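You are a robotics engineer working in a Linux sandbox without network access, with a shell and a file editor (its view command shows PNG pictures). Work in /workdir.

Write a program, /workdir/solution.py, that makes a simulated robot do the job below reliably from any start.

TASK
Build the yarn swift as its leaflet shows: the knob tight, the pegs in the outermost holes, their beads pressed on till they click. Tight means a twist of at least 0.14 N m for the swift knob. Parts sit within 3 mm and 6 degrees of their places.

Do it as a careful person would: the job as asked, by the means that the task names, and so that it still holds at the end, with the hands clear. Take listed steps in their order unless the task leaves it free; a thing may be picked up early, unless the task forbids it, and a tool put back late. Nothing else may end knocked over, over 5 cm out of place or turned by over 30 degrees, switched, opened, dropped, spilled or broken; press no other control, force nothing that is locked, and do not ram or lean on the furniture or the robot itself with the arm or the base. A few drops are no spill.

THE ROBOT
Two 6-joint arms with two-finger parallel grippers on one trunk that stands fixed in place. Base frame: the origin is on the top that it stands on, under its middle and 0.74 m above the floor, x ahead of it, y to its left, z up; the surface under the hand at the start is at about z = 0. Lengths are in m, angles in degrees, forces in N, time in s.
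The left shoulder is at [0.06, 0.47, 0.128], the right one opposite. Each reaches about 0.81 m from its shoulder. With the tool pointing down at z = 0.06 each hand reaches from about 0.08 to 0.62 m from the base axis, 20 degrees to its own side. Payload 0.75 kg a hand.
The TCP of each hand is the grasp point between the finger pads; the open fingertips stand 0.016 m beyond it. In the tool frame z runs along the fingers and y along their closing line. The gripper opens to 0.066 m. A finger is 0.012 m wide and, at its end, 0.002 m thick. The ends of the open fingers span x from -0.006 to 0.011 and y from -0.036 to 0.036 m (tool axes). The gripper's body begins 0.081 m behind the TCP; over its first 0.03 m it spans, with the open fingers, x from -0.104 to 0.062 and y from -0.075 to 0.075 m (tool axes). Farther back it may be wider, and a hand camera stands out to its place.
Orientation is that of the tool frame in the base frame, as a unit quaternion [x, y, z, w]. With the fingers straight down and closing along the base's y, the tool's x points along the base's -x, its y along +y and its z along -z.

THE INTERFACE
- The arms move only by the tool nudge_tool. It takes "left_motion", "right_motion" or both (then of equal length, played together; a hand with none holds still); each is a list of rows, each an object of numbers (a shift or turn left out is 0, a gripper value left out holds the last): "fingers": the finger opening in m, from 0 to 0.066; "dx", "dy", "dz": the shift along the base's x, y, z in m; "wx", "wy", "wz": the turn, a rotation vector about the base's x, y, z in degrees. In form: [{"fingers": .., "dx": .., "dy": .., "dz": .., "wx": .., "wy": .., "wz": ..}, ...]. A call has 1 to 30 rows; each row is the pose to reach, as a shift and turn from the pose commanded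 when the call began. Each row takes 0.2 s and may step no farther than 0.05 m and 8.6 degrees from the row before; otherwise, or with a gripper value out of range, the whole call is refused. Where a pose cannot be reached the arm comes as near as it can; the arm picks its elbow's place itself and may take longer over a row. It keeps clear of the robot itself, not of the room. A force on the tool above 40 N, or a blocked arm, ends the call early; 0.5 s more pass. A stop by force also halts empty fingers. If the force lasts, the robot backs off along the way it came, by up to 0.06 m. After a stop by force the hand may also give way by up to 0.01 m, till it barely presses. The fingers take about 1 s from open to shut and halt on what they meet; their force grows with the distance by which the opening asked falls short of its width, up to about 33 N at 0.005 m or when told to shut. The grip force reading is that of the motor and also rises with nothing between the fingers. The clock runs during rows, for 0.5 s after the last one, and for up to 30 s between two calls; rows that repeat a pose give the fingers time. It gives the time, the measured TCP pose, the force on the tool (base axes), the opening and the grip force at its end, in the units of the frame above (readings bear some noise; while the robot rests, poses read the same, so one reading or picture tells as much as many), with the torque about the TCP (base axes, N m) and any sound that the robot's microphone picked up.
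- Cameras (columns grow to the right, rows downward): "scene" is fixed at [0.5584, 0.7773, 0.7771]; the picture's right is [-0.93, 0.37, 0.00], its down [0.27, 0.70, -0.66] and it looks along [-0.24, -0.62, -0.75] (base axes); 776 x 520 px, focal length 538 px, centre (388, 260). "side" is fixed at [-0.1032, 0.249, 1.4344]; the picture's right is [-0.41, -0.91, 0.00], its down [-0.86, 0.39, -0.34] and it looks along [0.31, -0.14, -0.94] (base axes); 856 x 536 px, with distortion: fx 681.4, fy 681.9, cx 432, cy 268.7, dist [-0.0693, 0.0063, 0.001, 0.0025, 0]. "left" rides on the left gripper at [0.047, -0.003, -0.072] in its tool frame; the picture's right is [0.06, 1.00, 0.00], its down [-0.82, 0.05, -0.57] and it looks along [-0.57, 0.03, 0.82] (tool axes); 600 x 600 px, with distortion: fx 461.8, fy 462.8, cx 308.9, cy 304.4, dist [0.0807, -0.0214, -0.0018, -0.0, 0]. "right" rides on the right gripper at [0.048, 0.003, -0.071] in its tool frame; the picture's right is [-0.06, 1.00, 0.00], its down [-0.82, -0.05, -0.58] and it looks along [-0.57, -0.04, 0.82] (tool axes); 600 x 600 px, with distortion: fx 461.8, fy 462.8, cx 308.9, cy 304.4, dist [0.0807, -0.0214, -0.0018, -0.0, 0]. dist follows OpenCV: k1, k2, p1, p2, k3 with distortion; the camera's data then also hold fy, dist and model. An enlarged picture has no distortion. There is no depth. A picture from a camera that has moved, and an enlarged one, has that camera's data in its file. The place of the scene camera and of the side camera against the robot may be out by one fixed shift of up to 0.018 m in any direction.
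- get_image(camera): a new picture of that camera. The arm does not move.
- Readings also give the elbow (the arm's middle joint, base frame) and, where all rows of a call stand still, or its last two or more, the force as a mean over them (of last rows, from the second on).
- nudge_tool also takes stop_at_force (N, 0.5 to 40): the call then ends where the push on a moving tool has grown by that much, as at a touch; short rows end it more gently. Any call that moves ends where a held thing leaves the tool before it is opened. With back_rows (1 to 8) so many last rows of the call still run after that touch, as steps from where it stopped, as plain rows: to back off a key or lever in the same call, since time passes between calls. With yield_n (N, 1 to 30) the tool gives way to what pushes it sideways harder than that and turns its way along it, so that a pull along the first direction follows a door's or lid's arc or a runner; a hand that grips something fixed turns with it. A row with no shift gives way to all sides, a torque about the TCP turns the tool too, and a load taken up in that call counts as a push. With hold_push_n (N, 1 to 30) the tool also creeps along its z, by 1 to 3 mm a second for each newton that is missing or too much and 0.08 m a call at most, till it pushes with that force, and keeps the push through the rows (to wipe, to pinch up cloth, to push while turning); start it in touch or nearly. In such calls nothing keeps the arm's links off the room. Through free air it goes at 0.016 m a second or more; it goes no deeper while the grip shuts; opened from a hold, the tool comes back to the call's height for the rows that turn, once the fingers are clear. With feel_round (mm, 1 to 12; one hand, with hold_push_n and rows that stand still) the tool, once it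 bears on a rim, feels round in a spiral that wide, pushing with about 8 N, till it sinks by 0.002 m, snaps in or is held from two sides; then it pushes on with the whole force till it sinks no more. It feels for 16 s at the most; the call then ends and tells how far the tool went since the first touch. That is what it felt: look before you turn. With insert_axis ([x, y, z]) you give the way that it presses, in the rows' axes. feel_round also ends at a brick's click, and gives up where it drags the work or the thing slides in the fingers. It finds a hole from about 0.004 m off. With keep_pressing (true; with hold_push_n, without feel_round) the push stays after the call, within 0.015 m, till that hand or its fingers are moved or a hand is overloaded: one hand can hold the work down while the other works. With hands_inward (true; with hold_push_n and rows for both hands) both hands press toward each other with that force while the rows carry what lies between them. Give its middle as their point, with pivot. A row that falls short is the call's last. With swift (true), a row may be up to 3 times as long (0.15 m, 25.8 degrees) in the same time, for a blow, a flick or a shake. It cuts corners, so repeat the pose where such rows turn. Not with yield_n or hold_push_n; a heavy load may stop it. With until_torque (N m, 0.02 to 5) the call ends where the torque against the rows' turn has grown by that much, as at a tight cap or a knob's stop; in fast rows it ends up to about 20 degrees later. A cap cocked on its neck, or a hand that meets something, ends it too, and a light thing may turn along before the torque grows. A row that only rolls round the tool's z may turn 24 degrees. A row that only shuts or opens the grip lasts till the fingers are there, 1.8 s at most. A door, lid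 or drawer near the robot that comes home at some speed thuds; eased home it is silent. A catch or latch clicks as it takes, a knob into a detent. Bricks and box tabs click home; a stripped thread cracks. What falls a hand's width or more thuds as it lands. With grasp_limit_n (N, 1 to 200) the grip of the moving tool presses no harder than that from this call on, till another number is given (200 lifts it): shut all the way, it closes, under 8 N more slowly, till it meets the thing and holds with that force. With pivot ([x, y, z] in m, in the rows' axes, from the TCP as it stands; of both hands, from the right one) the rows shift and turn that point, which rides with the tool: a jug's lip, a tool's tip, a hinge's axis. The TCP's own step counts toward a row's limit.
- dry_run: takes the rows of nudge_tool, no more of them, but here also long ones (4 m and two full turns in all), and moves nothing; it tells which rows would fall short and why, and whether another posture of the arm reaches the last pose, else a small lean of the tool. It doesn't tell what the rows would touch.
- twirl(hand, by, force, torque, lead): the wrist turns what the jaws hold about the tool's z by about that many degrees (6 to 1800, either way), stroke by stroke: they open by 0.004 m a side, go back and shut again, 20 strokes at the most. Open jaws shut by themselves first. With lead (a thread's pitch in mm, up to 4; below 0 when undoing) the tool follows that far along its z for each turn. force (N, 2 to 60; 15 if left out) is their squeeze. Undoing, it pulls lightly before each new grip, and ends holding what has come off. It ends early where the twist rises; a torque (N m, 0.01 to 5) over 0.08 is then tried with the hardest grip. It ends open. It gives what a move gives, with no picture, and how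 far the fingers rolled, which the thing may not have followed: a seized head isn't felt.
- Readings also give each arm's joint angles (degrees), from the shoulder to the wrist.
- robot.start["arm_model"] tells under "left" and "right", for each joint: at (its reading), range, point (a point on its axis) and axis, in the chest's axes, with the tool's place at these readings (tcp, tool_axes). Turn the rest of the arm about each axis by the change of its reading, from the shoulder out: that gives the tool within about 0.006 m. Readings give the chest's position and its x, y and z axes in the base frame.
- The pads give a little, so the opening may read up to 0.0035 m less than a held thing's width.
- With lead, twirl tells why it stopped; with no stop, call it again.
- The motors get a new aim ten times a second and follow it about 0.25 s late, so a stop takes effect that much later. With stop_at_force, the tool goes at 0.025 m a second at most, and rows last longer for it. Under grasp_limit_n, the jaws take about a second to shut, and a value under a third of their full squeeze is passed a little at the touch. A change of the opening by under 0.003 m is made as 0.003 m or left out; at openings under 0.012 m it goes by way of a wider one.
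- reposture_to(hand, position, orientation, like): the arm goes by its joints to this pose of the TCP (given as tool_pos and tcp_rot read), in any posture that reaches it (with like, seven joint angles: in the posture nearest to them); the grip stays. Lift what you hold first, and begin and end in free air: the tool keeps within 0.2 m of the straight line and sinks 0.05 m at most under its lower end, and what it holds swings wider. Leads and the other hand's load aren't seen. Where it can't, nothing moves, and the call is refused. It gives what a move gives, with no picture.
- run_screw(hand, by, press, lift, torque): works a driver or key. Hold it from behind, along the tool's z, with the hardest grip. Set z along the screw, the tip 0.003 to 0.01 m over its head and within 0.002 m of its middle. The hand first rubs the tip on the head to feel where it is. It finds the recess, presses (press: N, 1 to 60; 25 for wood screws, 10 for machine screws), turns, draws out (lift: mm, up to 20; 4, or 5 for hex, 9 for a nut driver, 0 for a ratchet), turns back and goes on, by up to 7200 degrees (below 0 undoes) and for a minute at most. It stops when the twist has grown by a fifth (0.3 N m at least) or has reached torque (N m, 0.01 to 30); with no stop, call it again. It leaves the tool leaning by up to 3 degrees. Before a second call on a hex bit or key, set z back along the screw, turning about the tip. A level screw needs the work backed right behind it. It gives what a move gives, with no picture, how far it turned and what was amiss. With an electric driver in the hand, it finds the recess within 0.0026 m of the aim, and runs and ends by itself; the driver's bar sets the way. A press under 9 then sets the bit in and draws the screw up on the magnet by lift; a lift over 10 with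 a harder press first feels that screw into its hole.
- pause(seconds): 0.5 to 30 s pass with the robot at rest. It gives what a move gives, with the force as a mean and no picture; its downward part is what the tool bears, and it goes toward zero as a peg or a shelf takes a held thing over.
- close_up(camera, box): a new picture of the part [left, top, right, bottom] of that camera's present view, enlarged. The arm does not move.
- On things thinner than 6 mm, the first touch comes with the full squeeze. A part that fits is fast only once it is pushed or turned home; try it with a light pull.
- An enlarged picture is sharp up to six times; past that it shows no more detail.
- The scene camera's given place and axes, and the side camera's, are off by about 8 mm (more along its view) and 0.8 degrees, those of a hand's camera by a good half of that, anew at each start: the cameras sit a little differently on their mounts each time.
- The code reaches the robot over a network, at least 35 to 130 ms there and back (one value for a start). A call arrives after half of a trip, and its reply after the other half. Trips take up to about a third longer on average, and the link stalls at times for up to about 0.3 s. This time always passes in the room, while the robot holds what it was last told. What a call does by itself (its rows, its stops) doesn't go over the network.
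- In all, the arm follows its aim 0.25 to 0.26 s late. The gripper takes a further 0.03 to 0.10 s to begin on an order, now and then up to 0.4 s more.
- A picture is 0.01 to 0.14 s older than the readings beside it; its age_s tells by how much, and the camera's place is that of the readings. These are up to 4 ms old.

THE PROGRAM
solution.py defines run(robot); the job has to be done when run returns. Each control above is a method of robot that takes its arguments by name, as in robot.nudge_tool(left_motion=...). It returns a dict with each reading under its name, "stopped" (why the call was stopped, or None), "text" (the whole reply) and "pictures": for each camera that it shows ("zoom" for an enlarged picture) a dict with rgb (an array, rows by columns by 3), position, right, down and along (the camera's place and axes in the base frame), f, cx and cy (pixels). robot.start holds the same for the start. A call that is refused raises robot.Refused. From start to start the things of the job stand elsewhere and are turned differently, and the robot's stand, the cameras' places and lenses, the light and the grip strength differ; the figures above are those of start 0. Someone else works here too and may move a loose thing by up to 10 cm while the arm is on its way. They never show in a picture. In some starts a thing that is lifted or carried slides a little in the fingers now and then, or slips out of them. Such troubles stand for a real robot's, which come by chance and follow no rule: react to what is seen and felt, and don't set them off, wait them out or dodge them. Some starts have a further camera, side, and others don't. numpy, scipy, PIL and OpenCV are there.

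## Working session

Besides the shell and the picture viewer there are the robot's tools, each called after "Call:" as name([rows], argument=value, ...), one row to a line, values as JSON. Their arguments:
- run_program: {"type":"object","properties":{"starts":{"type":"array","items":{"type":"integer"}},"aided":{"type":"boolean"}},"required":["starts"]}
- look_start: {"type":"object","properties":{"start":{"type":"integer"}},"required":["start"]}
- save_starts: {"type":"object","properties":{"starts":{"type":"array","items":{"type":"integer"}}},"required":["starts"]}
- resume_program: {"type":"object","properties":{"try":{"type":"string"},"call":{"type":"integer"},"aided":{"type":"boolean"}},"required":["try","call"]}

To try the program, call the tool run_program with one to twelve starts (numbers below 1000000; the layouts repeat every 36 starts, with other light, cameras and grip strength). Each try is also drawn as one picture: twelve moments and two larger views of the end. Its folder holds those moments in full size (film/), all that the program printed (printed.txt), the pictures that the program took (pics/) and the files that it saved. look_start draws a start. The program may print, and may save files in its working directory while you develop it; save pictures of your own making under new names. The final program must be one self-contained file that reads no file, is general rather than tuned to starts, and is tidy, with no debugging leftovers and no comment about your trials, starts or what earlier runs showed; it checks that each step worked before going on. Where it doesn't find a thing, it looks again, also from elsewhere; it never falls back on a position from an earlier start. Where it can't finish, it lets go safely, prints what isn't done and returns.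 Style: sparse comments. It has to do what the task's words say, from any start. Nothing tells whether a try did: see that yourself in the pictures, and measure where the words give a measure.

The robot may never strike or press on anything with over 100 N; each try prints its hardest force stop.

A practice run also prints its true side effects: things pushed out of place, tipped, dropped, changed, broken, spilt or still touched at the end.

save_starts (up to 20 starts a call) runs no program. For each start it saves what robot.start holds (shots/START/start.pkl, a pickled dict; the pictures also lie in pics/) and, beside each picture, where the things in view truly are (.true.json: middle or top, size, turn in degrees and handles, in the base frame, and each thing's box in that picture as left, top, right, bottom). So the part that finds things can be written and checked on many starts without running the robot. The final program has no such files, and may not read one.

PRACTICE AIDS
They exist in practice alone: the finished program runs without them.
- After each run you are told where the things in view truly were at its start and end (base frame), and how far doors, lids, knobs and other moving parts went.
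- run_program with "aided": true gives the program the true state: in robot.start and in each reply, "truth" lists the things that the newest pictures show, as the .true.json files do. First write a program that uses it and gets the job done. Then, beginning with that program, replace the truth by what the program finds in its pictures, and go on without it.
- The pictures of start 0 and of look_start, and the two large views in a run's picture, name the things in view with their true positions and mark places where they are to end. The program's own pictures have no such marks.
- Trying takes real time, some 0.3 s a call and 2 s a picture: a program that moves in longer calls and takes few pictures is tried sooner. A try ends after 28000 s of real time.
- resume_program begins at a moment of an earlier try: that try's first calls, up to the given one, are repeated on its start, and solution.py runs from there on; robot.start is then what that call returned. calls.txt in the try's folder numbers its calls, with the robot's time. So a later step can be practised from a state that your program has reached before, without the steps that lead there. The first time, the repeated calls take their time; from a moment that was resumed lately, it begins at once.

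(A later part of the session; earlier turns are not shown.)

View /workdir/view/m.png

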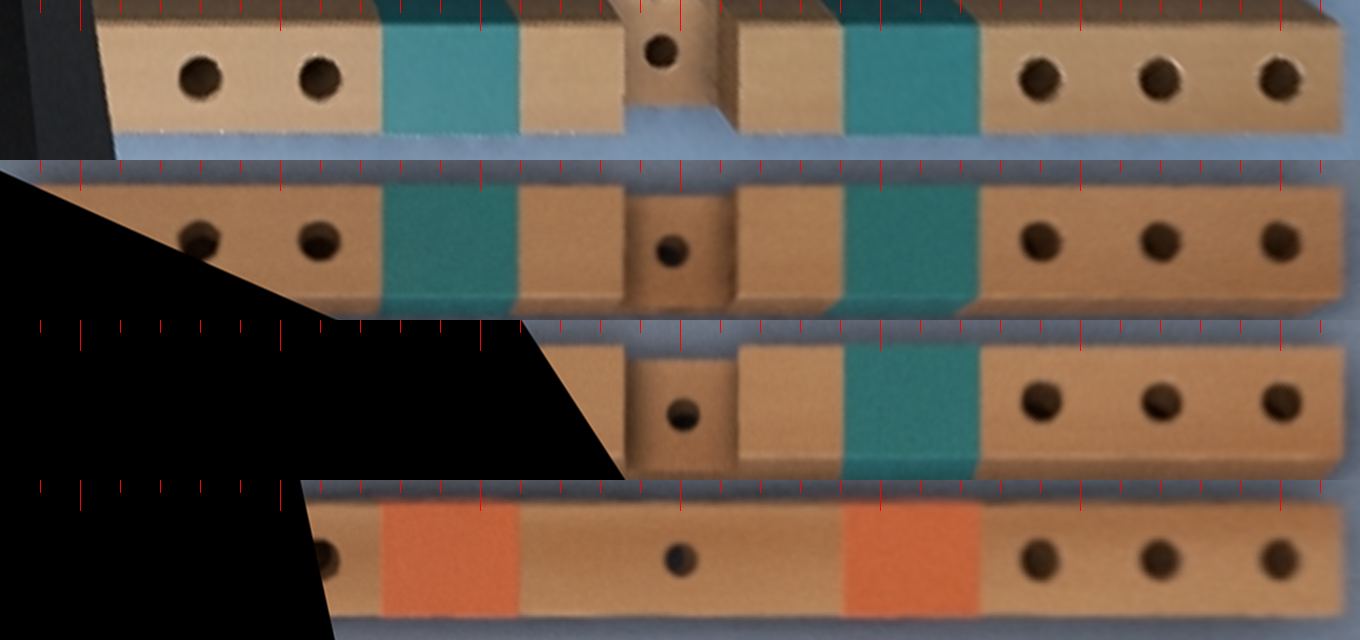

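```bash
cd /workdir && ls -la . src dev && cat src/a_arm.py
```

```text
.:
total 52
drwxr-xr-x  9 agent agent  4096 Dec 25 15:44 .
drwxr-xr-x 22 root  root   4096 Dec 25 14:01 ..
drwxr-xr-x  2 agent agent  4096 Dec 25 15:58 dev
drwxr-xr-x  2 agent agent  4096 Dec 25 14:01 pics
drwxr-xr-x 35 agent agent  4096 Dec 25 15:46 runs
drwxr-xr-x 42 agent agent  4096 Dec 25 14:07 shots
-rw-r--r--  1 agent agent 11952 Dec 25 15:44 solution.py
drwxr-xr-x  2 agent agent  4096 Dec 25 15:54 src
drwxr-xr-x  3 agent agent  4096 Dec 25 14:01 start0
drwxr-xr-x  2 agent agent  4096 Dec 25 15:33 view

dev:
total 764
drwxr-xr-x 2 agent agent   4096 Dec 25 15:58 .
drwxr-xr-x 9 agent agent   4096 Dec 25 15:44 ..
-rw-r--r-- 1 agent agent    892 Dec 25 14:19 a1.py
-rw-r--r-- 1 agent agent   1416 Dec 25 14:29 a2.py
-rw-r--r-- 1 agent agent   2059 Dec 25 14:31 a3.py
-rw-r--r-- 1 agent agent   3211 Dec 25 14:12 base0.py
-rw-r--r-- 1 agent agent    445 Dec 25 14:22 c1.py
-rw-r--r-- 1 agent agent   2293 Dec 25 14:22 c2.py
-rw-r--r-- 1 agent agent    552 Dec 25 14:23 c3.py
-rw-r--r-- 1 agent agent   2200 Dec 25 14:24 c4.py
-rw-r--r-- 1 agent agent 572070 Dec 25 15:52 colours.pkl
-rw-r--r-- 1 agent agent   7954 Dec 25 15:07 core0.py
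-rw-r--r-- 1 agent agent   1370 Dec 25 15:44 dbg.py
-rw-r--r-- 1 agent agent   1399 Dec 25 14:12 e1.py
-rw-r--r-- 1 agent agent   1033 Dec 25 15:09 e10.py
-rw-r--r-- 1 agent agent   1240 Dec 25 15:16 e11.py
-rw-r--r-- 1 agent agent   1341 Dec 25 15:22 e12.py
-rw-r--r-- 1 agent agent   1348 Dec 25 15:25 e13.py
-rw-r--r-- 1 agent agent   1672 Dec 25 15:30 e14.py
-rw-r--r-- 1 agent agent    667 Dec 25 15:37 e15.py
-rw-r--r-- 1 agent agent   1608 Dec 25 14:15 e2.py
-rw-r--r-- 1 agent agent   1764 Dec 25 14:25 e3.py
-rw-r--r-- 1 agent agent    866 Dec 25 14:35 e4.py
-rw-r--r-- 1 agent agent    987 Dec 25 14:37 e5.py
-rw-r--r-- 1 agent agent   1256 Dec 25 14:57 e6.py
-rw-r--r-- 1 agent agent   2247 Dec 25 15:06 e6lib.py
-rw-r--r-- 1 agent agent   1253 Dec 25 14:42 e7.py
-rw-r--r-- 1 agent agent    854 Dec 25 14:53 e8.py
-rw-r--r-- 1 agent agent    747 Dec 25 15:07 e9.py
-rw-r--r-- 1 agent agent   2790 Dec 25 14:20 g1.py
-rw-r--r-- 1 agent agent   1737 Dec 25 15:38 g2.py
-rw-r--r-- 1 agent agent   2120 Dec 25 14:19 kin.py
-rw-r--r-- 1 agent agent   1273 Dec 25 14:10 layouts.py
-rw-r--r-- 1 agent agent    524 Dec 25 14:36 lg.py
-rw-r--r-- 1 agent agent    737 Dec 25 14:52 lg2.py
-rw-r--r-- 1 agent agent    625 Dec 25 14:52 lg3.py
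-rw-r--r-- 1 agent agent    389 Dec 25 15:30 mk.py
-rw-r--r-- 1 agent agent    792 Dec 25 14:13 mos.py
-rw-r--r-- 1 agent agent   1883 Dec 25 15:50 off.py
-rw-r--r-- 1 agent agent   1437 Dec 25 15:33 plotlay.py
-rw-r--r-- 1 agent agent   1460 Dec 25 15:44 s1.py
-rw-r--r-- 1 agent agent    580 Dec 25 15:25 tags.py
-rw-r--r-- 1 agent agent    745 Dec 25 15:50 v1.py
-rw-r--r-- 1 agent agent   2786 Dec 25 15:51 v2.py
-rw-r--r-- 1 agent agent   1475 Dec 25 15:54 v3.py
-rw-r--r-- 1 agent agent    540 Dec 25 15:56 v4.py
-rw-r--r-- 1 agent agent   2372 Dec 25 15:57 v5.py
-rw-r--r-- 1 agent agent    703 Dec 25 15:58 v6.py
-rw-r--r-- 1 agent agent  10215 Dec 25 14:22 vis0.py

src:
total 56
drwxr-xr-x 2 agent agent  4096 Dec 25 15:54 .
drwxr-xr-x 9 agent agent  4096 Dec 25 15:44 ..
-rw-r--r-- 1 agent agent  9122 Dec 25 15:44 a_arm.py
-rw-r--r-- 1 agent agent  8787 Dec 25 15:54 b_shapes.py
-rw-r--r-- 1 agent agent 13514 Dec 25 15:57 c_view.py
-rw-r--r-- 1 agent agent  5143 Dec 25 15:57 d_find.py
"""Builds the yarn swift with two soft arms, guided by their hand cameras. Metres and degrees."""
from collections import namedtuple

import cv2
import numpy as np
from scipy.optimize import least_squares
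from scipy.spatial.transform import Rotation

UP = np.array([0., 0., 1.])
FLAT = np.array([1., 1., 0.])
OPEN = .066


class Failed(Exception):
    """A step did not work."""


def norm(v):
    return np.linalg.norm(v, axis=-1)


def unit(v):
    return v / np.maximum(norm(v), 1e-12)[..., None]


def wrap(angle, period=360):
    return (angle + period / 2) % period - period / 2


def heading(angle):
    return np.array([np.cos(np.radians(angle)), np.sin(np.radians(angle)), 0.])


def bearing(v):
    return np.degrees(np.arctan2(v[1], v[0]))


def rot_z(angle):
    c, s, _ = heading(angle)
    return np.array([[c, -s, 0], [s, c, 0], [0, 0, 1]])


def rot_y(angle):
    c, s, _ = heading(angle)
    return np.array([[c, 0, s], [0, 1, 0], [-s, 0, c]])


def turn(vector):
    return cv2.Rodrigues(np.radians(np.asarray(vector, float)))[0]


def turn_of(R):
    return Rotation.from_matrix(R).as_rotvec(degrees=True)


def tilt_of(R):
    return np.degrees(np.arccos(np.clip(R[2, 2], -1, 1)))


def tool_axes(azimuth, pitch=0.):
    """Fingers down, closing across the azimuth; a negative pitch points them along it."""
    return rot_z(azimuth) @ rot_y(pitch) @ np.diag([-1., 1., -1.])


def camera_axes(picture):
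    u, _, v = np.linalg.svd(np.array([picture['right'], picture['down'], picture['along']], float).T)
    return u @ v


class Link:
    """The robot, with its newest readings and what it has heard."""

    def __init__(self, robot):
        self.robot, self.readings, self.sounds = robot, robot.start, ''

    def call(self, name, **arguments):
        reply = getattr(self.robot, name)(**arguments)
        if 'left_tool_pos' in reply:
            self.readings = reply
        self.sounds += ' ' + str(reply.get('heard') or '')
        return reply


class Arm:
    UPPER, FORE, HAND = np.array([.0596, 0, .3]), .3, .1998
    LOW = np.array([-170, -90, 14, -165, 8, -170])
    HIGH = np.array([170, 68, 168, 165, 123, 170])
    FRICTION = np.array([.3, .55, .45, .2, .15, .33])
    # Spread of the errors: joint zeros, camera turn and shift, base shift and turn.
    ERRORS = np.r_[1.5, 1, 1, 4, 3, 4, [.4] * 3, [.004] * 3, [.006] * 3, [.5] * 3]

    def __init__(self, link, name):
        self.link, self.name = link, name
        start = link.readings
        model, picture = start['arm_model'][name], start['pictures'][name]
        self.shoulder = np.add(start['chest position'], model['point'][1])
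        self.side = 1 if name == 'right' else -1
        p, R = self.read_pose()
        self.mount = R.T @ (picture['position'] - p), R.T @ camera_axes(picture)
        self.errors = np.zeros(18)
        self.command = self.joints()
        self.load = None

    def read(self, key):
        return self.link.readings[f'{self.name}_{key}']

    def read_pose(self):
        return np.array(self.read('tool_pos')), Rotation.from_quat(self.read('tcp_rot')).as_matrix()

    def chain(self, q):
        """Nominal elbow, wrist, TCP and tool axes."""
        R = rot_z(q[0]) @ rot_y(q[1])
        elbow = self.shoulder + R @ self.UPPER
        R = R @ rot_y(q[2])
        wrist = elbow + R[:, 2] * self.FORE
        R = R @ rot_z(q[3]) @ rot_y(q[4]) @ rot_z(q[5])
        return elbow, wrist, wrist + R[:, 2] * self.HAND, R

    def unchain(self, p, R):
        w = p - R[:, 2] * self.HAND - self.shoulder
        upper, bend = norm(self.UPPER), np.arctan2(self.UPPER[0], self.UPPER[2])
        e = np.arccos(np.clip((w @ w - upper ** 2 - self.FORE ** 2) / (2 * upper * self.FORE), -1, 1))
        lift = np.arctan2(norm(w[:2]), w[2]) - np.arctan2(self.FORE * np.sin(e), upper + self.FORE * np.cos(e))
        q = np.degrees([np.arctan2(w[1], w[0]), lift - bend, e + bend])
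        M = (rot_z(q[0]) @ rot_y(q[1] + q[2])).T @ R
        return np.r_[q, bearing(M[:, 2]), tilt_of(M), bearing(M[2] * [-1, 1, 1])]

    def joints(self):
        return self.unchain(*self.read_pose())

    def pose(self, q=None, errors=None):
        """The true TCP and tool axes at these joint readings."""
        e = self.errors if errors is None else errors
        p, R = self.chain((self.joints() if q is None else q) + e[:6])[2:]
        B = turn(e[15:])
        return B @ (p - self.shoulder) + self.shoulder + e[12:15], B @ R

    def camera(self, q, errors=None):
        e = self.errors if errors is None else errors
        p, R = self.pose(q, e)
        return p + R @ (self.mount[0] + e[9:12]), R @ turn(e[6:9]) @ self.mount[1]

    def solve(self, p, R):
        e = self.errors
        B = turn(e[15:])
        return self.unchain(B.T @ (p - self.shoulder - e[12:15]) + self.shoulder, B.T @ R) - e[:6]

    def slack(self, q):
        return min((q - self.LOW).min(), (self.HIGH - q).min())

    def point(self, offset, q=None):
        p, R = self.pose(q)
        return p + R @ offset

    def rates(self, offset):
        """How a point of the hand moves per degree of each joint."""
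        q = self.joints()
        return np.array([self.point(offset, q + d) - self.point(offset, q - d) for d in np.eye(6) / 2]).T

    def sag(self, q):
        return np.array([0, 2 * norm((self.chain(q)[1] - self.shoulder)[:2]), .5, 0, 0, 0])

    def play(self, commands, fingers=None, **options):
        """Sends joint commands as rows; returns why the motion was stopped, if it was."""
        for first in range(0, len(commands), 30):
            p0, R0 = self.chain(self.command)[2:]
            rows = []
            for q in commands[first:first + 30]:
                p, R = self.chain(q)[2:]
                rows.append(dict(zip(('dx', 'dy', 'dz', 'wx', 'wy', 'wz'), np.r_[p - p0, turn_of(R @ R0.T)].tolist())))
                if fingers is not None:
                    rows[-1]['fingers'] = float(np.clip(fingers, 0, OPEN))
            stopped = self.link.call('nudge_tool', **{self.name + '_motion': rows}, **options)['stopped']
            self.command = self.joints() if stopped else q.copy()
            if stopped:
                return stopped
        return None

    def ramp(self, goal, rows, **options):
        return self.play(list(np.linspace(self.command, goal, rows + 1)[1:]), **options)

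    def grip(self, opening):
        self.play([self.command], opening)
        return self.read('finger_gap')

    def sync(self):
        """Ties the commanded pose to the measured one; only in free air."""
        q = self.joints()
        q = q - self.sag(q)
        p, R = self.chain(q)[2:]
        try:
            self.link.call('reposture_to', hand=self.name, position=p.tolist(),
                           orientation=Rotation.from_matrix(R).as_quat().tolist())
            self.command = q
        except self.link.robot.Refused:
            pass

    def line(self, q, p, R=None):
        """Joints along the straight way from the joints q to a pose."""
        p0, R0 = self.pose(q)
        w = turn_of(R @ R0.T) if R is not None else np.zeros(3)
        n = int(max(norm(p - p0) / .012, norm(w) / 4)) + 1
        way = [self.solve(p0 + (p - p0) * t, turn(w * t) @ R0) for t in np.arange(1, n + 1) / n]
        return [q] + [np.clip(s, self.LOW - 2, self.HIGH + 2) for s in way]

    def follow(self, legs, speed=.035, fingers=None):
        """Runs through legs of joint waypoints, leading each joint by its friction and sag."""
        rows = [legs[0][0]]
        for leg in legs:
            leg = np.array(leg)
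            poses = [self.chain(q)[2:] for q in leg]
            steps = [max(norm(b[0] - a[0]) / speed, tilt_between(a[1], b[1]) / 7, abs(d).max() / 7, 1e-6)
                     for a, b, d in zip(poses, poses[1:], np.diff(leg, axis=0))]
            gone = np.r_[0, np.cumsum(steps)]
            n = int(gone[-1] + 1.7)
            marks = np.minimum(np.arange(1, n + 1) / (n - .7), 1) * gone[-1]
            rows += list(np.array([np.interp(marks, gone, joint) for joint in leg.T]).T)
        lead = self.command + self.sag(rows[0]) - rows[0]
        commands = [self.command]
        for a, b in zip(rows, rows[1:]):
            lead = np.clip(lead + 4 * (b - a), -self.FRICTION, self.FRICTION)
            commands += self.bridge(commands[-1], b + lead - self.sag(b))
        stopped = self.play(commands[1:], fingers)
        if stopped:
            raise Failed(f'the {self.name} arm was stopped: {stopped}')

    def bridge(self, a, b):
        """Rows from one command to the next within the limits of a step."""
        (p0, R0), (p1, R1) = self.chain(a)[2:], self.chain(b)[2:]
        n = int(max(norm(p1 - p0) / .046, tilt_between(R0, R1) / 8.2)) + 1
        return list(np.linspace(a, b, n + 1)[1:])

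    def move(self, p, R=None, speed=.012, fingers=None):
        self.follow([self.line(self.joints(), np.asarray(p, float), R)], speed, fingers)

    def rise(self, height, speed=.02):
        self.move(self.pose()[0] + height * UP, speed=speed)


def tilt_between(A, B):
    return np.degrees(np.arccos(np.clip((np.sum(A * B) - 1) / 2, -1, 1)))
```

```bash
cd /workdir && cat src/b_shapes.py src/c_view.py
```

```text
class Shape:
    """A solid with its origin in the middle of its underside; sizes are given in millimetres."""
    colour, height, radius, grip_height = '', 0, 0, 0

    def paint(self, P):
        return np.full(len(P), list(COLOURS).index(self.colour))

    def entry(self, origin, directions):
        """How far along each ray the solid is first met; infinite for a miss."""
        middle, reach = UP * self.height / 2, np.hypot(self.radius, self.height / 2)
        nearest = directions @ (middle - origin)
        t = nearest[:, None] + np.linspace(-reach, reach, int(np.clip(reach / .0008, 30, 130)))
        hit = self.inside(origin + directions[:, None] * t[..., None]) & (t > 0)
        return np.where(hit, t, np.inf).min(1)


class Turned(Shape):
    def __init__(self, colour, profile, grip_height=0, width=0):
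        self.colour, self.grip_height, self.width = colour, grip_height / 1000, width / 1000
        self.profile = np.array(profile, float) / 1000
        self.radius, self.height = self.profile.max(0)
        self.outer = self.profile[:self.profile[:, 1].argmax() + 1]

    def inside(self, P, skin=.0004):
        z = P[..., 2]
        r = np.interp(z, self.outer[:, 1] + np.arange(len(self.outer)) * 1e-9, self.outer[:, 0])
        return (z > self.outer[0, 1] + skin) & (z < self.height - skin) & (np.hypot(P[..., 0], P[..., 1]) < r - skin)

    def edges(self, eye, step):
        """Points and tangents of the outline and the sharp edges that face the eye."""
        profile, runs = self.profile, np.diff(self.profile, axis=0)
        normals = unit(runs[:, ::-1] * [1, -1])
        away, toward = norm(eye[:2]), np.arctan2(eye[1], eye[0])
        points, tangents = [], []
        for i, (r, z) in enumerate(profile[1:-1], 1):
            a = np.linspace(0, 2 * np.pi, int(np.clip(2 * np.pi * r / step, 14, 200)), endpoint=False)
            below, above = (normals[j, 0] * (away * np.cos(a) - r) + normals[j, 1] * (eye[2] - z) > 0 for j in (i - 1, i))
            convex, sharp = normals[i - 1] @ runs[i] < 0, normals[i - 1] @ normals[i] < .8
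            a = a[(below != above) & convex | below & above & sharp] + toward
            points.append(np.c_[r * np.cos(a), r * np.sin(a), np.full(len(a), z)])
            tangents.append(np.c_[-np.sin(a), np.cos(a), 0 * a])
        for (r, z), run, normal in zip(profile, runs, normals):
            k = (normal[0] * r - normal[1] * (eye[2] - z)) / (normal[0] * away + 1e-12)
            n = int(norm(run) / step + .5)
            if run[1] > 0 and abs(k) < 1 and n:
                for a in toward + np.arccos(k), toward - np.arccos(k):
                    lift = np.array([[np.cos(a), np.sin(a), 0], UP])
                    points.append(([r, z] + run * (np.arange(n)[:, None] + .5) / n) @ lift)
                    tangents.append(np.tile(unit(run @ lift), (n, 1)))
        return np.vstack(points), np.vstack(tangents)

    def balls(self):
        z = np.linspace(self.outer[0, 1] + .004, self.height - .004, int(self.height / .009) + 1)
        r = np.interp(z, self.outer[:, 1], self.outer[:, 0])
        return np.array([[*(max(b - .006, 0) * heading(a)[:2]), h, min(b, .006)] for h, b in zip(z, r)
                         for a in np.linspace(0, 360, int(b / .0025) if b > .008 else 1, endpoint=False)])


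class Bead(Shape):
    colour, height, radius, grip_height, width = 'yellow', .024, .013, .018, .026
    middle = UP * .011

    def inside(self, P, skin=.0004):
        return (norm(P - self.middle) < self.radius - skin) & (P[..., 2] > skin)

    def edges(self, eye, step):
        sight, k = unit(eye - self.middle), self.radius / norm(eye - self.middle)
        u = unit(np.cross(sight, [.3, .9, .1]))
        v = np.cross(sight, u)
        a = np.linspace(0, 2 * np.pi, int(np.clip(2 * np.pi * self.radius / step, 14, 200)), endpoint=False)[:, None]
        P = self.middle + self.radius * (k * sight + np.sqrt(1 - k * k) * (np.cos(a) * u + np.sin(a) * v))
        return P[P[:, 2] > 0], (np.cos(a) * v - np.sin(a) * u)[P[:, 2] > 0]

    def balls(self):
        return np.array([[*self.middle, self.radius]])


class Bar(Shape):
    """An arm of the cross, along its x axis."""
    colour, height, radius, width = 'wood', .016, .165, .028
    NOTCH, BAND, HOLES = .0145, (.04, .07), (.09, .12, .15)

    def __init__(self, band, notch_up, grip_height):
        self.band, self.notch_up, self.grip_height = band, notch_up, grip_height / 1000
        L, W, H, N = self.radius, self.width / 2, self.height, self.NOTCH
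        floor, roof = (0, H / 2) if notch_up else (H / 2, H)
        lines = []
        for x in 1, -1:
            for y in 1, -1:
                side = (0, y, 0)
                lines += [((x * N, y * W, H), (x * L, y * W, H), UP, side), ((x * N, y * W, 0), (x * L, y * W, 0), -UP, side),
                          ((0, y * W, roof), (x * N, y * W, roof), UP, side), ((0, y * W, floor), (x * N, y * W, floor), -UP, side),
                          ((x * L, y * W, 0), (x * L, y * W, H), (x, 0, 0), side)]
                lines += [((x * b, y * W, 0), (x * b, y * W, H), side, side) for b in self.BAND]
            lines += [((x * L, -W, H), (x * L, W, H), UP, (x, 0, 0)), ((x * L, -W, 0), (x * L, W, 0), -UP, (x, 0, 0))]
            lines += [((x * b, -W, H), (x * b, W, H), UP, UP) for b in self.BAND]
        self.lines = np.array(lines, float)
        self.holes = [(0, roof, .0044)] + [(x * h, H, .0053) for x in (1, -1) for h in self.HOLES]

    def paint(self, P):
        banded = (abs(P[:, 0]) > self.BAND[0]) & (abs(P[:, 0]) < self.BAND[1])
        return np.where(banded, list(COLOURS).index(self.band), list(COLOURS).index('wood'))

    def inside(self, P, skin=.0004):
        x, y, z = abs(P[..., 0]), abs(P[..., 1]), P[..., 2] - self.height / 2
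        notch = (x < self.NOTCH + skin) & ((z if self.notch_up else -z) > -skin)
        return (x < self.radius - skin) & (y < self.width / 2 - skin) & (abs(z) < self.height / 2 - skin) & ~notch

    def edges(self, eye, step):
        points, tangents = [], []
        for a, b, one, other in self.lines:
            facing = (eye - a) @ one > 0, (eye - a) @ other > 0
            n = int(norm(b - a) / step + .5)
            if n and (facing[0] != facing[1] or facing[0] and one @ other > 0):
                points.append(a + (b - a) * (np.arange(n)[:, None] + .5) / n)
                tangents.append(np.tile(unit(b - a), (n, 1)))
        a = np.arange(14) * np.pi / 7
        for x, z, r in self.holes:
            points.append(np.c_[x + r * np.cos(a), r * np.sin(a), np.full(14, z)])
            tangents.append(np.c_[-np.sin(a), np.cos(a), 0 * a])
        return np.vstack(points), np.vstack(tangents)

    def balls(self):
        return np.array([[x, y, .008, .009] for x in np.linspace(-.157, .157, 27) for y in (-.006, .006)])


# Brightness, red against blue and green against both, as logarithms over the table's colour; then their spreads.
COLOURS = {
    'table': (0, 0, 0, .2, .05, .025),
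    'green': (-.5, .14, .15, .22, .06, .035),
    'wood': (-.15, .85, .03, .25, .12, .025),
    'yellow': (-.28, 1.36, .32, .28, .17, .06),
    'purple': (-.5, .3, -.42, .22, .08, .08),
    'white': (.25, .33, 0, .2, .06, .025),
    'teal': (-.37, -.49, .35, .25, .22, .1),
    'orange': (-.2, 1.24, -.08, .25, .14, .03),
    'brown': (-.62, .89, -.01, .16, .07, .02),
    'black': (-1.2, .24, -.01, .35, .08, .03),
}

SHAPES = {
    'foot': Turned('green', [(0, 0), (65, 0), (65, 9), (62, 11), (26, 17), (22.5, 22), (3.9, 22), (3.9, 116.5), (2.8, 118),
                             (0, 118)], 60, 8),
    'column': Turned('wood', [(0, 0), (20, 0), (20, 8), (14, 16), (14, 34), (20, 42), (20, 50), (4.4, 50), (4.4, 49)], 48, 40),
    'ring': Turned('white', [(0, 0), (20, 0), (20, 9), (4.4, 9), (4.4, 8)], 17.5, 40),
    'teal arm': Bar('teal', True, 18),
    'orange arm': Bar('orange', False, 22),
    'collar': Turned('yellow', [(0, 0), (12, 0), (12, 9), (4.4, 9), (4.4, 8)], 17.5, 24),
    'knob': Turned('purple', [(0, 0), (15.5, 0), (16.3, 3), (16.3, 17), (14, 20), (0, 20)], 20, 33),
    'peg': Turned('wood', [(0, 11), (8, 11), (8, 19), (7, 23), (7, 81), (4, 81), (4, 88), (3, 89), (0, 89)], 52, 14),
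    'bead': Bead(),
}


class Part:
    def __init__(self, kind, p, R=None):
        self.kind, self.shape = kind, SHAPES[kind]
        self.p, self.R = np.array(p, float), np.eye(3) if R is None else R

    def world(self, P):
        return P @ self.R.T + self.p

    def local(self, X):
        return (X - self.p) @ self.R

    def shift(self, pivot, motion):
        R = turn(motion[3:])
        self.p, self.R = pivot + R @ (self.p - pivot) + motion[:3], R @ self.R

    def balls(self):
        balls = self.shape.balls()
        return np.c_[self.world(balls[:, :3]), balls[:, 3]]


def finger_corners(gap, side):
    """Corners of a hull around one finger, in tool axes."""
    rings = ((.0165, -.0035, .008, 0, .002), (-.035, -.024, .025, .004, .026), (-.05, -.028, .028, .005, .027))
    return np.array([(x, side * (gap / 2 + y), z) for z, x0, x1, y0, y1 in rings for x in (x0, x1) for y in (y0, y1)])


class View:
    """A hand camera's picture, placed by the arm's present calibration."""

    def __init__(self, arm, picture, table=None):
        self.arm, self.gap = arm, arm.read('finger_gap')
        R = camera_axes(picture) @ arm.mount[1].T
        self.q = arm.unchain(picture['position'] - R @ arm.mount[0], R)
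        self.f = np.array([picture['f'], picture.get('fy', picture['f'])], float)
        self.centre = np.array([picture['cx'], picture['cy']]) - .5
        self.distortion = np.array(picture.get('dist', np.zeros(5)), float)
        self.rgb = np.asarray(picture['rgb'])[..., :3]
        self.size = np.array(self.rgb.shape[1::-1])
        self.place()
        self.table = self.table_colour() if table is None else table
        self.cache = {}

    def place(self):
        self.p, self.R = self.arm.camera(self.q)
        p, R = self.arm.pose(self.q)
        mask = np.zeros(self.rgb.shape[:2], np.uint8)
        for side in 1, -1:
            corners = finger_corners(self.gap, side)
            corners = np.linspace(corners[:4], corners[4:8], 5).reshape(-1, 3).tolist() + corners[8:].tolist()
            hull = cv2.convexHull(np.clip(self.project(corners @ R.T + p), -5000, 5000).astype(np.int32))
            cv2.fillConvexPoly(mask, hull, 1)
        margin = self.f[0] * (.016 if self.arm.errors.any() else .08)
        self.free = cv2.distanceTransform(1 - mask, cv2.DIST_L2, 3) > margin
        self.free[:3] = self.free[-3:] = self.free[:, :3] = self.free[:, -3:] = False

    def table_colour(self):
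        X = np.mgrid[0:.5:.01, -.5:.5:.01, 0:1].reshape(3, -1).T
        u = self.project(X)
        rgb = self.at(self.rgb, u)[self.at(self.free, u)].astype(float) + 1
        if len(rgb) < 20:
            rgb = self.rgb[self.free][::50].astype(float) + 1
        blueness = rgb[:, 2] / rgb[:, 0]
        usual = np.median(blueness[blueness >= np.median(blueness) * .9])
        return np.median(rgb[abs(np.log(blueness / usual)) <= .08], axis=0)

    def project(self, X):
        C = (X - self.p) @ self.R
        depth = np.maximum(C[..., 2], 1e-3)
        x, y = C[..., 0] / depth, C[..., 1] / depth
        k1, k2, p1, p2, k3 = self.distortion
        r = np.minimum(x * x + y * y, 1.2)
        g = 1 + r * (k1 + r * (k2 + r * k3))
        near = r < 1.2
        return np.stack([x * g + near * (2 * p1 * x * y + p2 * (r + 2 * x * x)),
                         y * g + near * (2 * p2 * x * y + p1 * (r + 2 * y * y))], -1) * self.f + self.centre

    def at(self, image, u):
        i = np.clip(np.rint(u), 0, self.size - 1).astype(int)
        return image[i[..., 1], i[..., 0]]

    def sees(self, X):
        return self.at(self.free, self.project(X))

    def tones(self):
        logs = np.log((cv2.GaussianBlur(self.rgb.astype(np.float32), (0, 0), 1) + 8) / np.float32(self.table + 8))
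        return logs @ np.float32([[1 / 3, 1, -.5], [1 / 3, 0, 1], [1 / 3, -1, -.5]])

    @property
    def classes(self):
        """For each pixel, how likely each of COLOURS is, from 0 to 255."""
        if 'classes' not in self.cache:
            tones = self.tones()
            fits = np.dstack([(1 + (((tones - c[:3]) / c[3:]) ** 2).sum(2) / 5) ** -4 / c[3:].prod()
                              for c in np.float32(list(COLOURS.values()))])
            self.cache['classes'] = (255 * fits / (fits.sum(2, keepdims=True) + .3)).astype(np.uint8)
        return self.cache['classes']

    def share(self, colour, u):
        return self.at(self.classes[..., list(COLOURS).index(colour)], u) / 255

    @property
    def contrast(self):
        if 'contrast' not in self.cache:
            rgb = cv2.GaussianBlur(self.rgb.astype(np.float32), (0, 0), .8) / np.float32(self.table)
            self.cache['contrast'] = rgb @ np.float32([[1 / 3, 1.5, -1.5], [1 / 3, 0, 3], [1 / 3, -1.5, -1.5]])
        return self.cache['contrast']

    def nearest_edges(self, u, normals, reach):
        """Offsets along the normals to the most likely edge, and its strength."""
        t = np.arange(-reach - 1.5, reach + 1.6, .5)
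        profile = 0
        for aside in -1.5, 0, 1.5:
            w = np.float32(u[:, None] + t[:, None] * normals[:, None] + aside * normals[:, None, ::-1] * [1, -1])
            profile = profile + cv2.remap(self.contrast, w[..., 0], w[..., 1], cv2.INTER_LINEAR, borderMode=cv2.BORDER_REPLICATE) / 3
        slope = norm(profile[:, 2:] - profile[:, :-2])
        a, b, c, t = slope[:, :-2], slope[:, 1:-1], slope[:, 2:], t[2:-2]
        merit = np.where((b >= a) & (b >= c), np.sqrt(b) * np.exp(-.75 * (t / reach) ** 2), 0)
        best = np.arange(len(u)), merit.argmax(1)
        a, b, c = a[best], b[best], c[best]
        return t[best[1]] + np.clip(.25 * (a - c) / np.minimum(a - 2 * b + c, -1e-6), -.5, .5), b * (merit[best] > 0)

    def hidden(self, X, parts):
        out = np.zeros(len(X), bool)
        rays = unit(X - self.p)
        for part in parts:
            eye, directions = part.local(self.p), rays @ part.R
            middle = UP * part.shape.height / 2 - eye
            close = ~out & (norm(np.cross(directions, middle)) < np.hypot(part.shape.radius, part.shape.height / 2))
            if close.any():
                out[close] = part.shape.entry(eye, directions[close]) < norm(X - self.p)[close] - .0005
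        return out

    def outline(self, part, others=(), pixels=6):
        """World points of the part's visible edges, with their tangents."""
        eye = part.local(self.p)
        P, T = part.shape.edges(eye, norm(eye) / self.f[0] * pixels)
        X, T = part.world(P), T @ part.R.T
        keep = self.sees(X)
        keep[keep] = ~self.hidden(X[keep], {part, *others})
        return X[keep], T[keep]

    def measure(self, part, others, reach):
        """Edge points, how their offsets change as they move, the offsets in pixels and their weights."""
        X, T = self.outline(part, others)
        if not len(X):
            return X, X, np.zeros(0), np.zeros(0)
        u = self.project(X)
        normals = unit(self.project(X + 1e-4 * T) - u)[:, ::-1] * [1, -1]
        offsets, strength = self.nearest_edges(u, normals, reach)
        slopes = np.stack([((self.project(X + d) - u) * normals).sum(1) for d in np.eye(3) * 1e-5], 1) / 1e-5
        return X, slopes, offsets, np.clip((strength - .008) / .04, 0, 1)

    def match(self, part, shifts, others=()):
        """How well the colours inside and outside the outline agree, for each shift of the part."""
        eye = part.local(self.p)
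        P, T = part.shape.edges(eye, max(part.shape.radius / 14, .003))
        aside = unit(np.cross(T, P - eye)) * max(.0022, 2.2 * norm(eye) / self.f[0])
        P = np.vstack([P + aside, P - aside])
        rays = unit(P - eye)
        depth = part.shape.entry(eye, rays)
        on = np.isfinite(depth)
        P[on] = eye + rays[on] * depth[on, None]
        rim = np.tile(on[:len(T)] != on[len(T):], 2)
        rim &= (part.kind != 'foot') | (P[:, 2] < .015)
        P, on = P[rim], on[rim]
        X = part.world(P)
        u = self.project(X + shifts[:, None])
        seen = self.at(self.free, u) & ~self.hidden(X, set(others) - {part})
        i = np.clip(np.rint(u), 0, self.size - 1).astype(int)
        agree = self.classes[i[..., 1], i[..., 0], part.shape.paint(P)] / 255 * seen
        inner, outer = (agree[:, m].sum(1) / np.maximum(seen[:, m].sum(1), .45 * m.sum() + 1) for m in (on, ~on))
        return inner - outer


def robust(offsets, weights, scale):
    return weights / (1 + (offsets / scale) ** 2) ** 1.5


def fit(views, parts, spread, others=(), pivot=None, axes=np.eye(3), reaches=(7, 4, 2.5, 2)):
    """Moves the parts as one body onto their edges; returns the share of their outline that is met.

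    spread is how far they may be from where they are now: shifts, then turns about the pivot, in the given axes.
    """
    pivot = parts[0].p.copy() if pivot is None else pivot
    basis = np.kron(np.eye(2), axes) * spread
    total, met = np.zeros(6), 0
    for reach in reaches:
        X, slopes, offsets, weights = map(np.concatenate, zip(*[
            view.measure(part, [*parts, *others], reach) for view in views for part in parts]))
        if len(X) < 10:
            return 0
        J = np.c_[slopes, np.radians(np.cross(X - pivot, slopes))] @ basis
        step = np.zeros(6)
        for scale in reach, reach / 2, reach / 3, reach / 4, reach / 4:
            w = robust(offsets - J @ step, weights, scale) / max(.8, reach / 3) ** 2
            step = np.linalg.solve(J.T @ (J * w[:, None]) + np.eye(6), J.T @ (w * offsets) - total)
        for part in parts:
            part.shift(pivot, basis @ step)
        pivot, total = pivot + (basis @ step)[:3], total + step
        met = np.mean((abs(offsets - J @ step) < 1) * (weights > .2))
    return met


def grid(reach, step, axes=np.eye(3)[:2]):
    t = np.arange(-int(reach / step), int(reach / step) + 1) * step
    return np.stack(np.meshgrid(*[t] * len(axes)), -1).reshape(-1, len(axes)) @ axes


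def spot_foot(view):
    """The foot as this one view places it, whatever the calibration, or None."""
    green = view.classes[..., list(COLOURS).index('green')] > 100
    green = cv2.morphologyEx(np.uint8(green & view.free), cv2.MORPH_OPEN, np.ones((5, 5)))
    _, _, stats, centres = cv2.connectedComponentsWithStats(green)
    best, best_match = None, .45
    for area, centre in zip(stats[1:, 4], centres[1:]):
        ray = unit(view.R @ np.r_[(centre - view.centre) / view.f, 1])
        distance = (.012 - view.p[2]) / min(ray[2], -.1)
        if distance > .8 or not .3 < area / (np.pi * (.065 * view.f[0] / distance) ** 2 * max(-ray[2], .1)) < 2.5:
            continue
        foot = Part('foot', view.p + ray * distance - .012 * UP)
        shifts = (grid(.04, .004)[:, None] + grid(.16 * distance, .02 * distance, ray[None])).reshape(-1, 3)
        scores = view.match(foot, shifts)
        if scores.max() > best_match:
            foot.p += shifts[scores.argmax()]
            best, best_match = foot, scores.max()
    if best and fit([view], [best], [.02, .02, .02, 5, 5, 0], reaches=(9, 7, 5, 3, 2)) > .45:
        return best
    return None


def calibrate_roughly(arms, sightings):
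    """Finds the arms' errors from views of the foot; returns the foot."""
    middle = np.median([foot.p[:2] for _, foot in sightings], axis=0)
    seen = [(view, (foot.p - view.p) @ view.R, foot.R[:, 2] @ view.R) for view, foot in sightings
            if norm(foot.p[:2] - middle) < .12]

    def misfit(x, scale):
        errors = dict(zip(arms, x[2:].reshape(len(arms), -1) * Arm.ERRORS))
        out = [x[2:]]
        for view, offset, normal in seen:
            p, R = view.arm.camera(view.q, errors[view.arm])
            miss, ray = p + R @ offset - [*x[:2], 0], R @ unit(offset)
            r = np.r_[(miss - .8 * ray * (ray @ miss)) / (.003 * norm(offset)), (R @ normal)[:2] / .015]
            out.append(r * scale / (norm(r) + 1e-9) * np.sqrt(np.log1p(r @ r / scale ** 2)))
        return np.concatenate(out)

    x = np.r_[middle, np.zeros(18 * len(arms))]
    for scale in 20, 4:
        x = least_squares(misfit, x, x_scale='jac', max_nfev=30, args=(scale,)).x
    for arm, errors in zip(arms, x[2:].reshape(len(arms), -1)):
        arm.errors = errors * Arm.ERRORS
    return Part('foot', [*x[:2], 0])


def calibrate(arms, views, parts, reaches):
    """Adjusts the arms' errors and the parts' places on the table to all edges in all views."""
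    first = 18 * len(arms)
    size = first + 3 * len(parts)
    for reach in reaches:
        blocks = []
        for view in views:
            view.place()
            moved = [view.arm.camera(view.q, view.arm.errors + d) for d in np.diag(Arm.ERRORS) / 100]
            twists = 100 * np.array([np.r_[p - view.p, np.radians(turn_of(R @ view.R.T))] for p, R in moved])
            for k, part in enumerate(parts):
                X, slopes, offsets, weights = view.measure(part, parts, reach)
                J = np.zeros((len(X), size))
                a = 18 * arms.index(view.arm)
                J[:, a:a + 18] = -np.c_[slopes, np.cross(X - view.p, slopes)] @ twists.T
                J[:, first + 3 * k:][:, :2] = slopes[:, :2] * .01
                if isinstance(part.shape, Bar):
                    J[:, first + 3 * k + 2] = np.radians(np.cross(X - part.p, slopes)[:, 2])
                blocks.append((J, offsets, weights * min(1, (60 / (len(X) + 1)) ** .5)))
        J, offsets, weights = map(np.concatenate, zip(*blocks))
        total = np.r_[np.concatenate([arm.errors / Arm.ERRORS for arm in arms]), np.zeros(size - first)]
        step = np.zeros(size)
        for scale in reach, reach / 2, reach / 3, reach / 4:
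            w = robust(offsets - J @ step, weights, scale)
            step = np.linalg.solve(J.T @ (J * w[:, None]) + np.eye(size), J.T @ (w * offsets) - total)
        for arm, d in zip(arms, step[:first].reshape(-1, 18)):
            arm.errors = arm.errors + d * Arm.ERRORS
        for part, d in zip(parts, step[first:].reshape(-1, 3)):
            part.shift(part.p, np.r_[d[:2] * .01, 0, 0, 0, d[2]])
    for view in views:
        view.place()
    return np.median(abs(offsets - J @ step))
```

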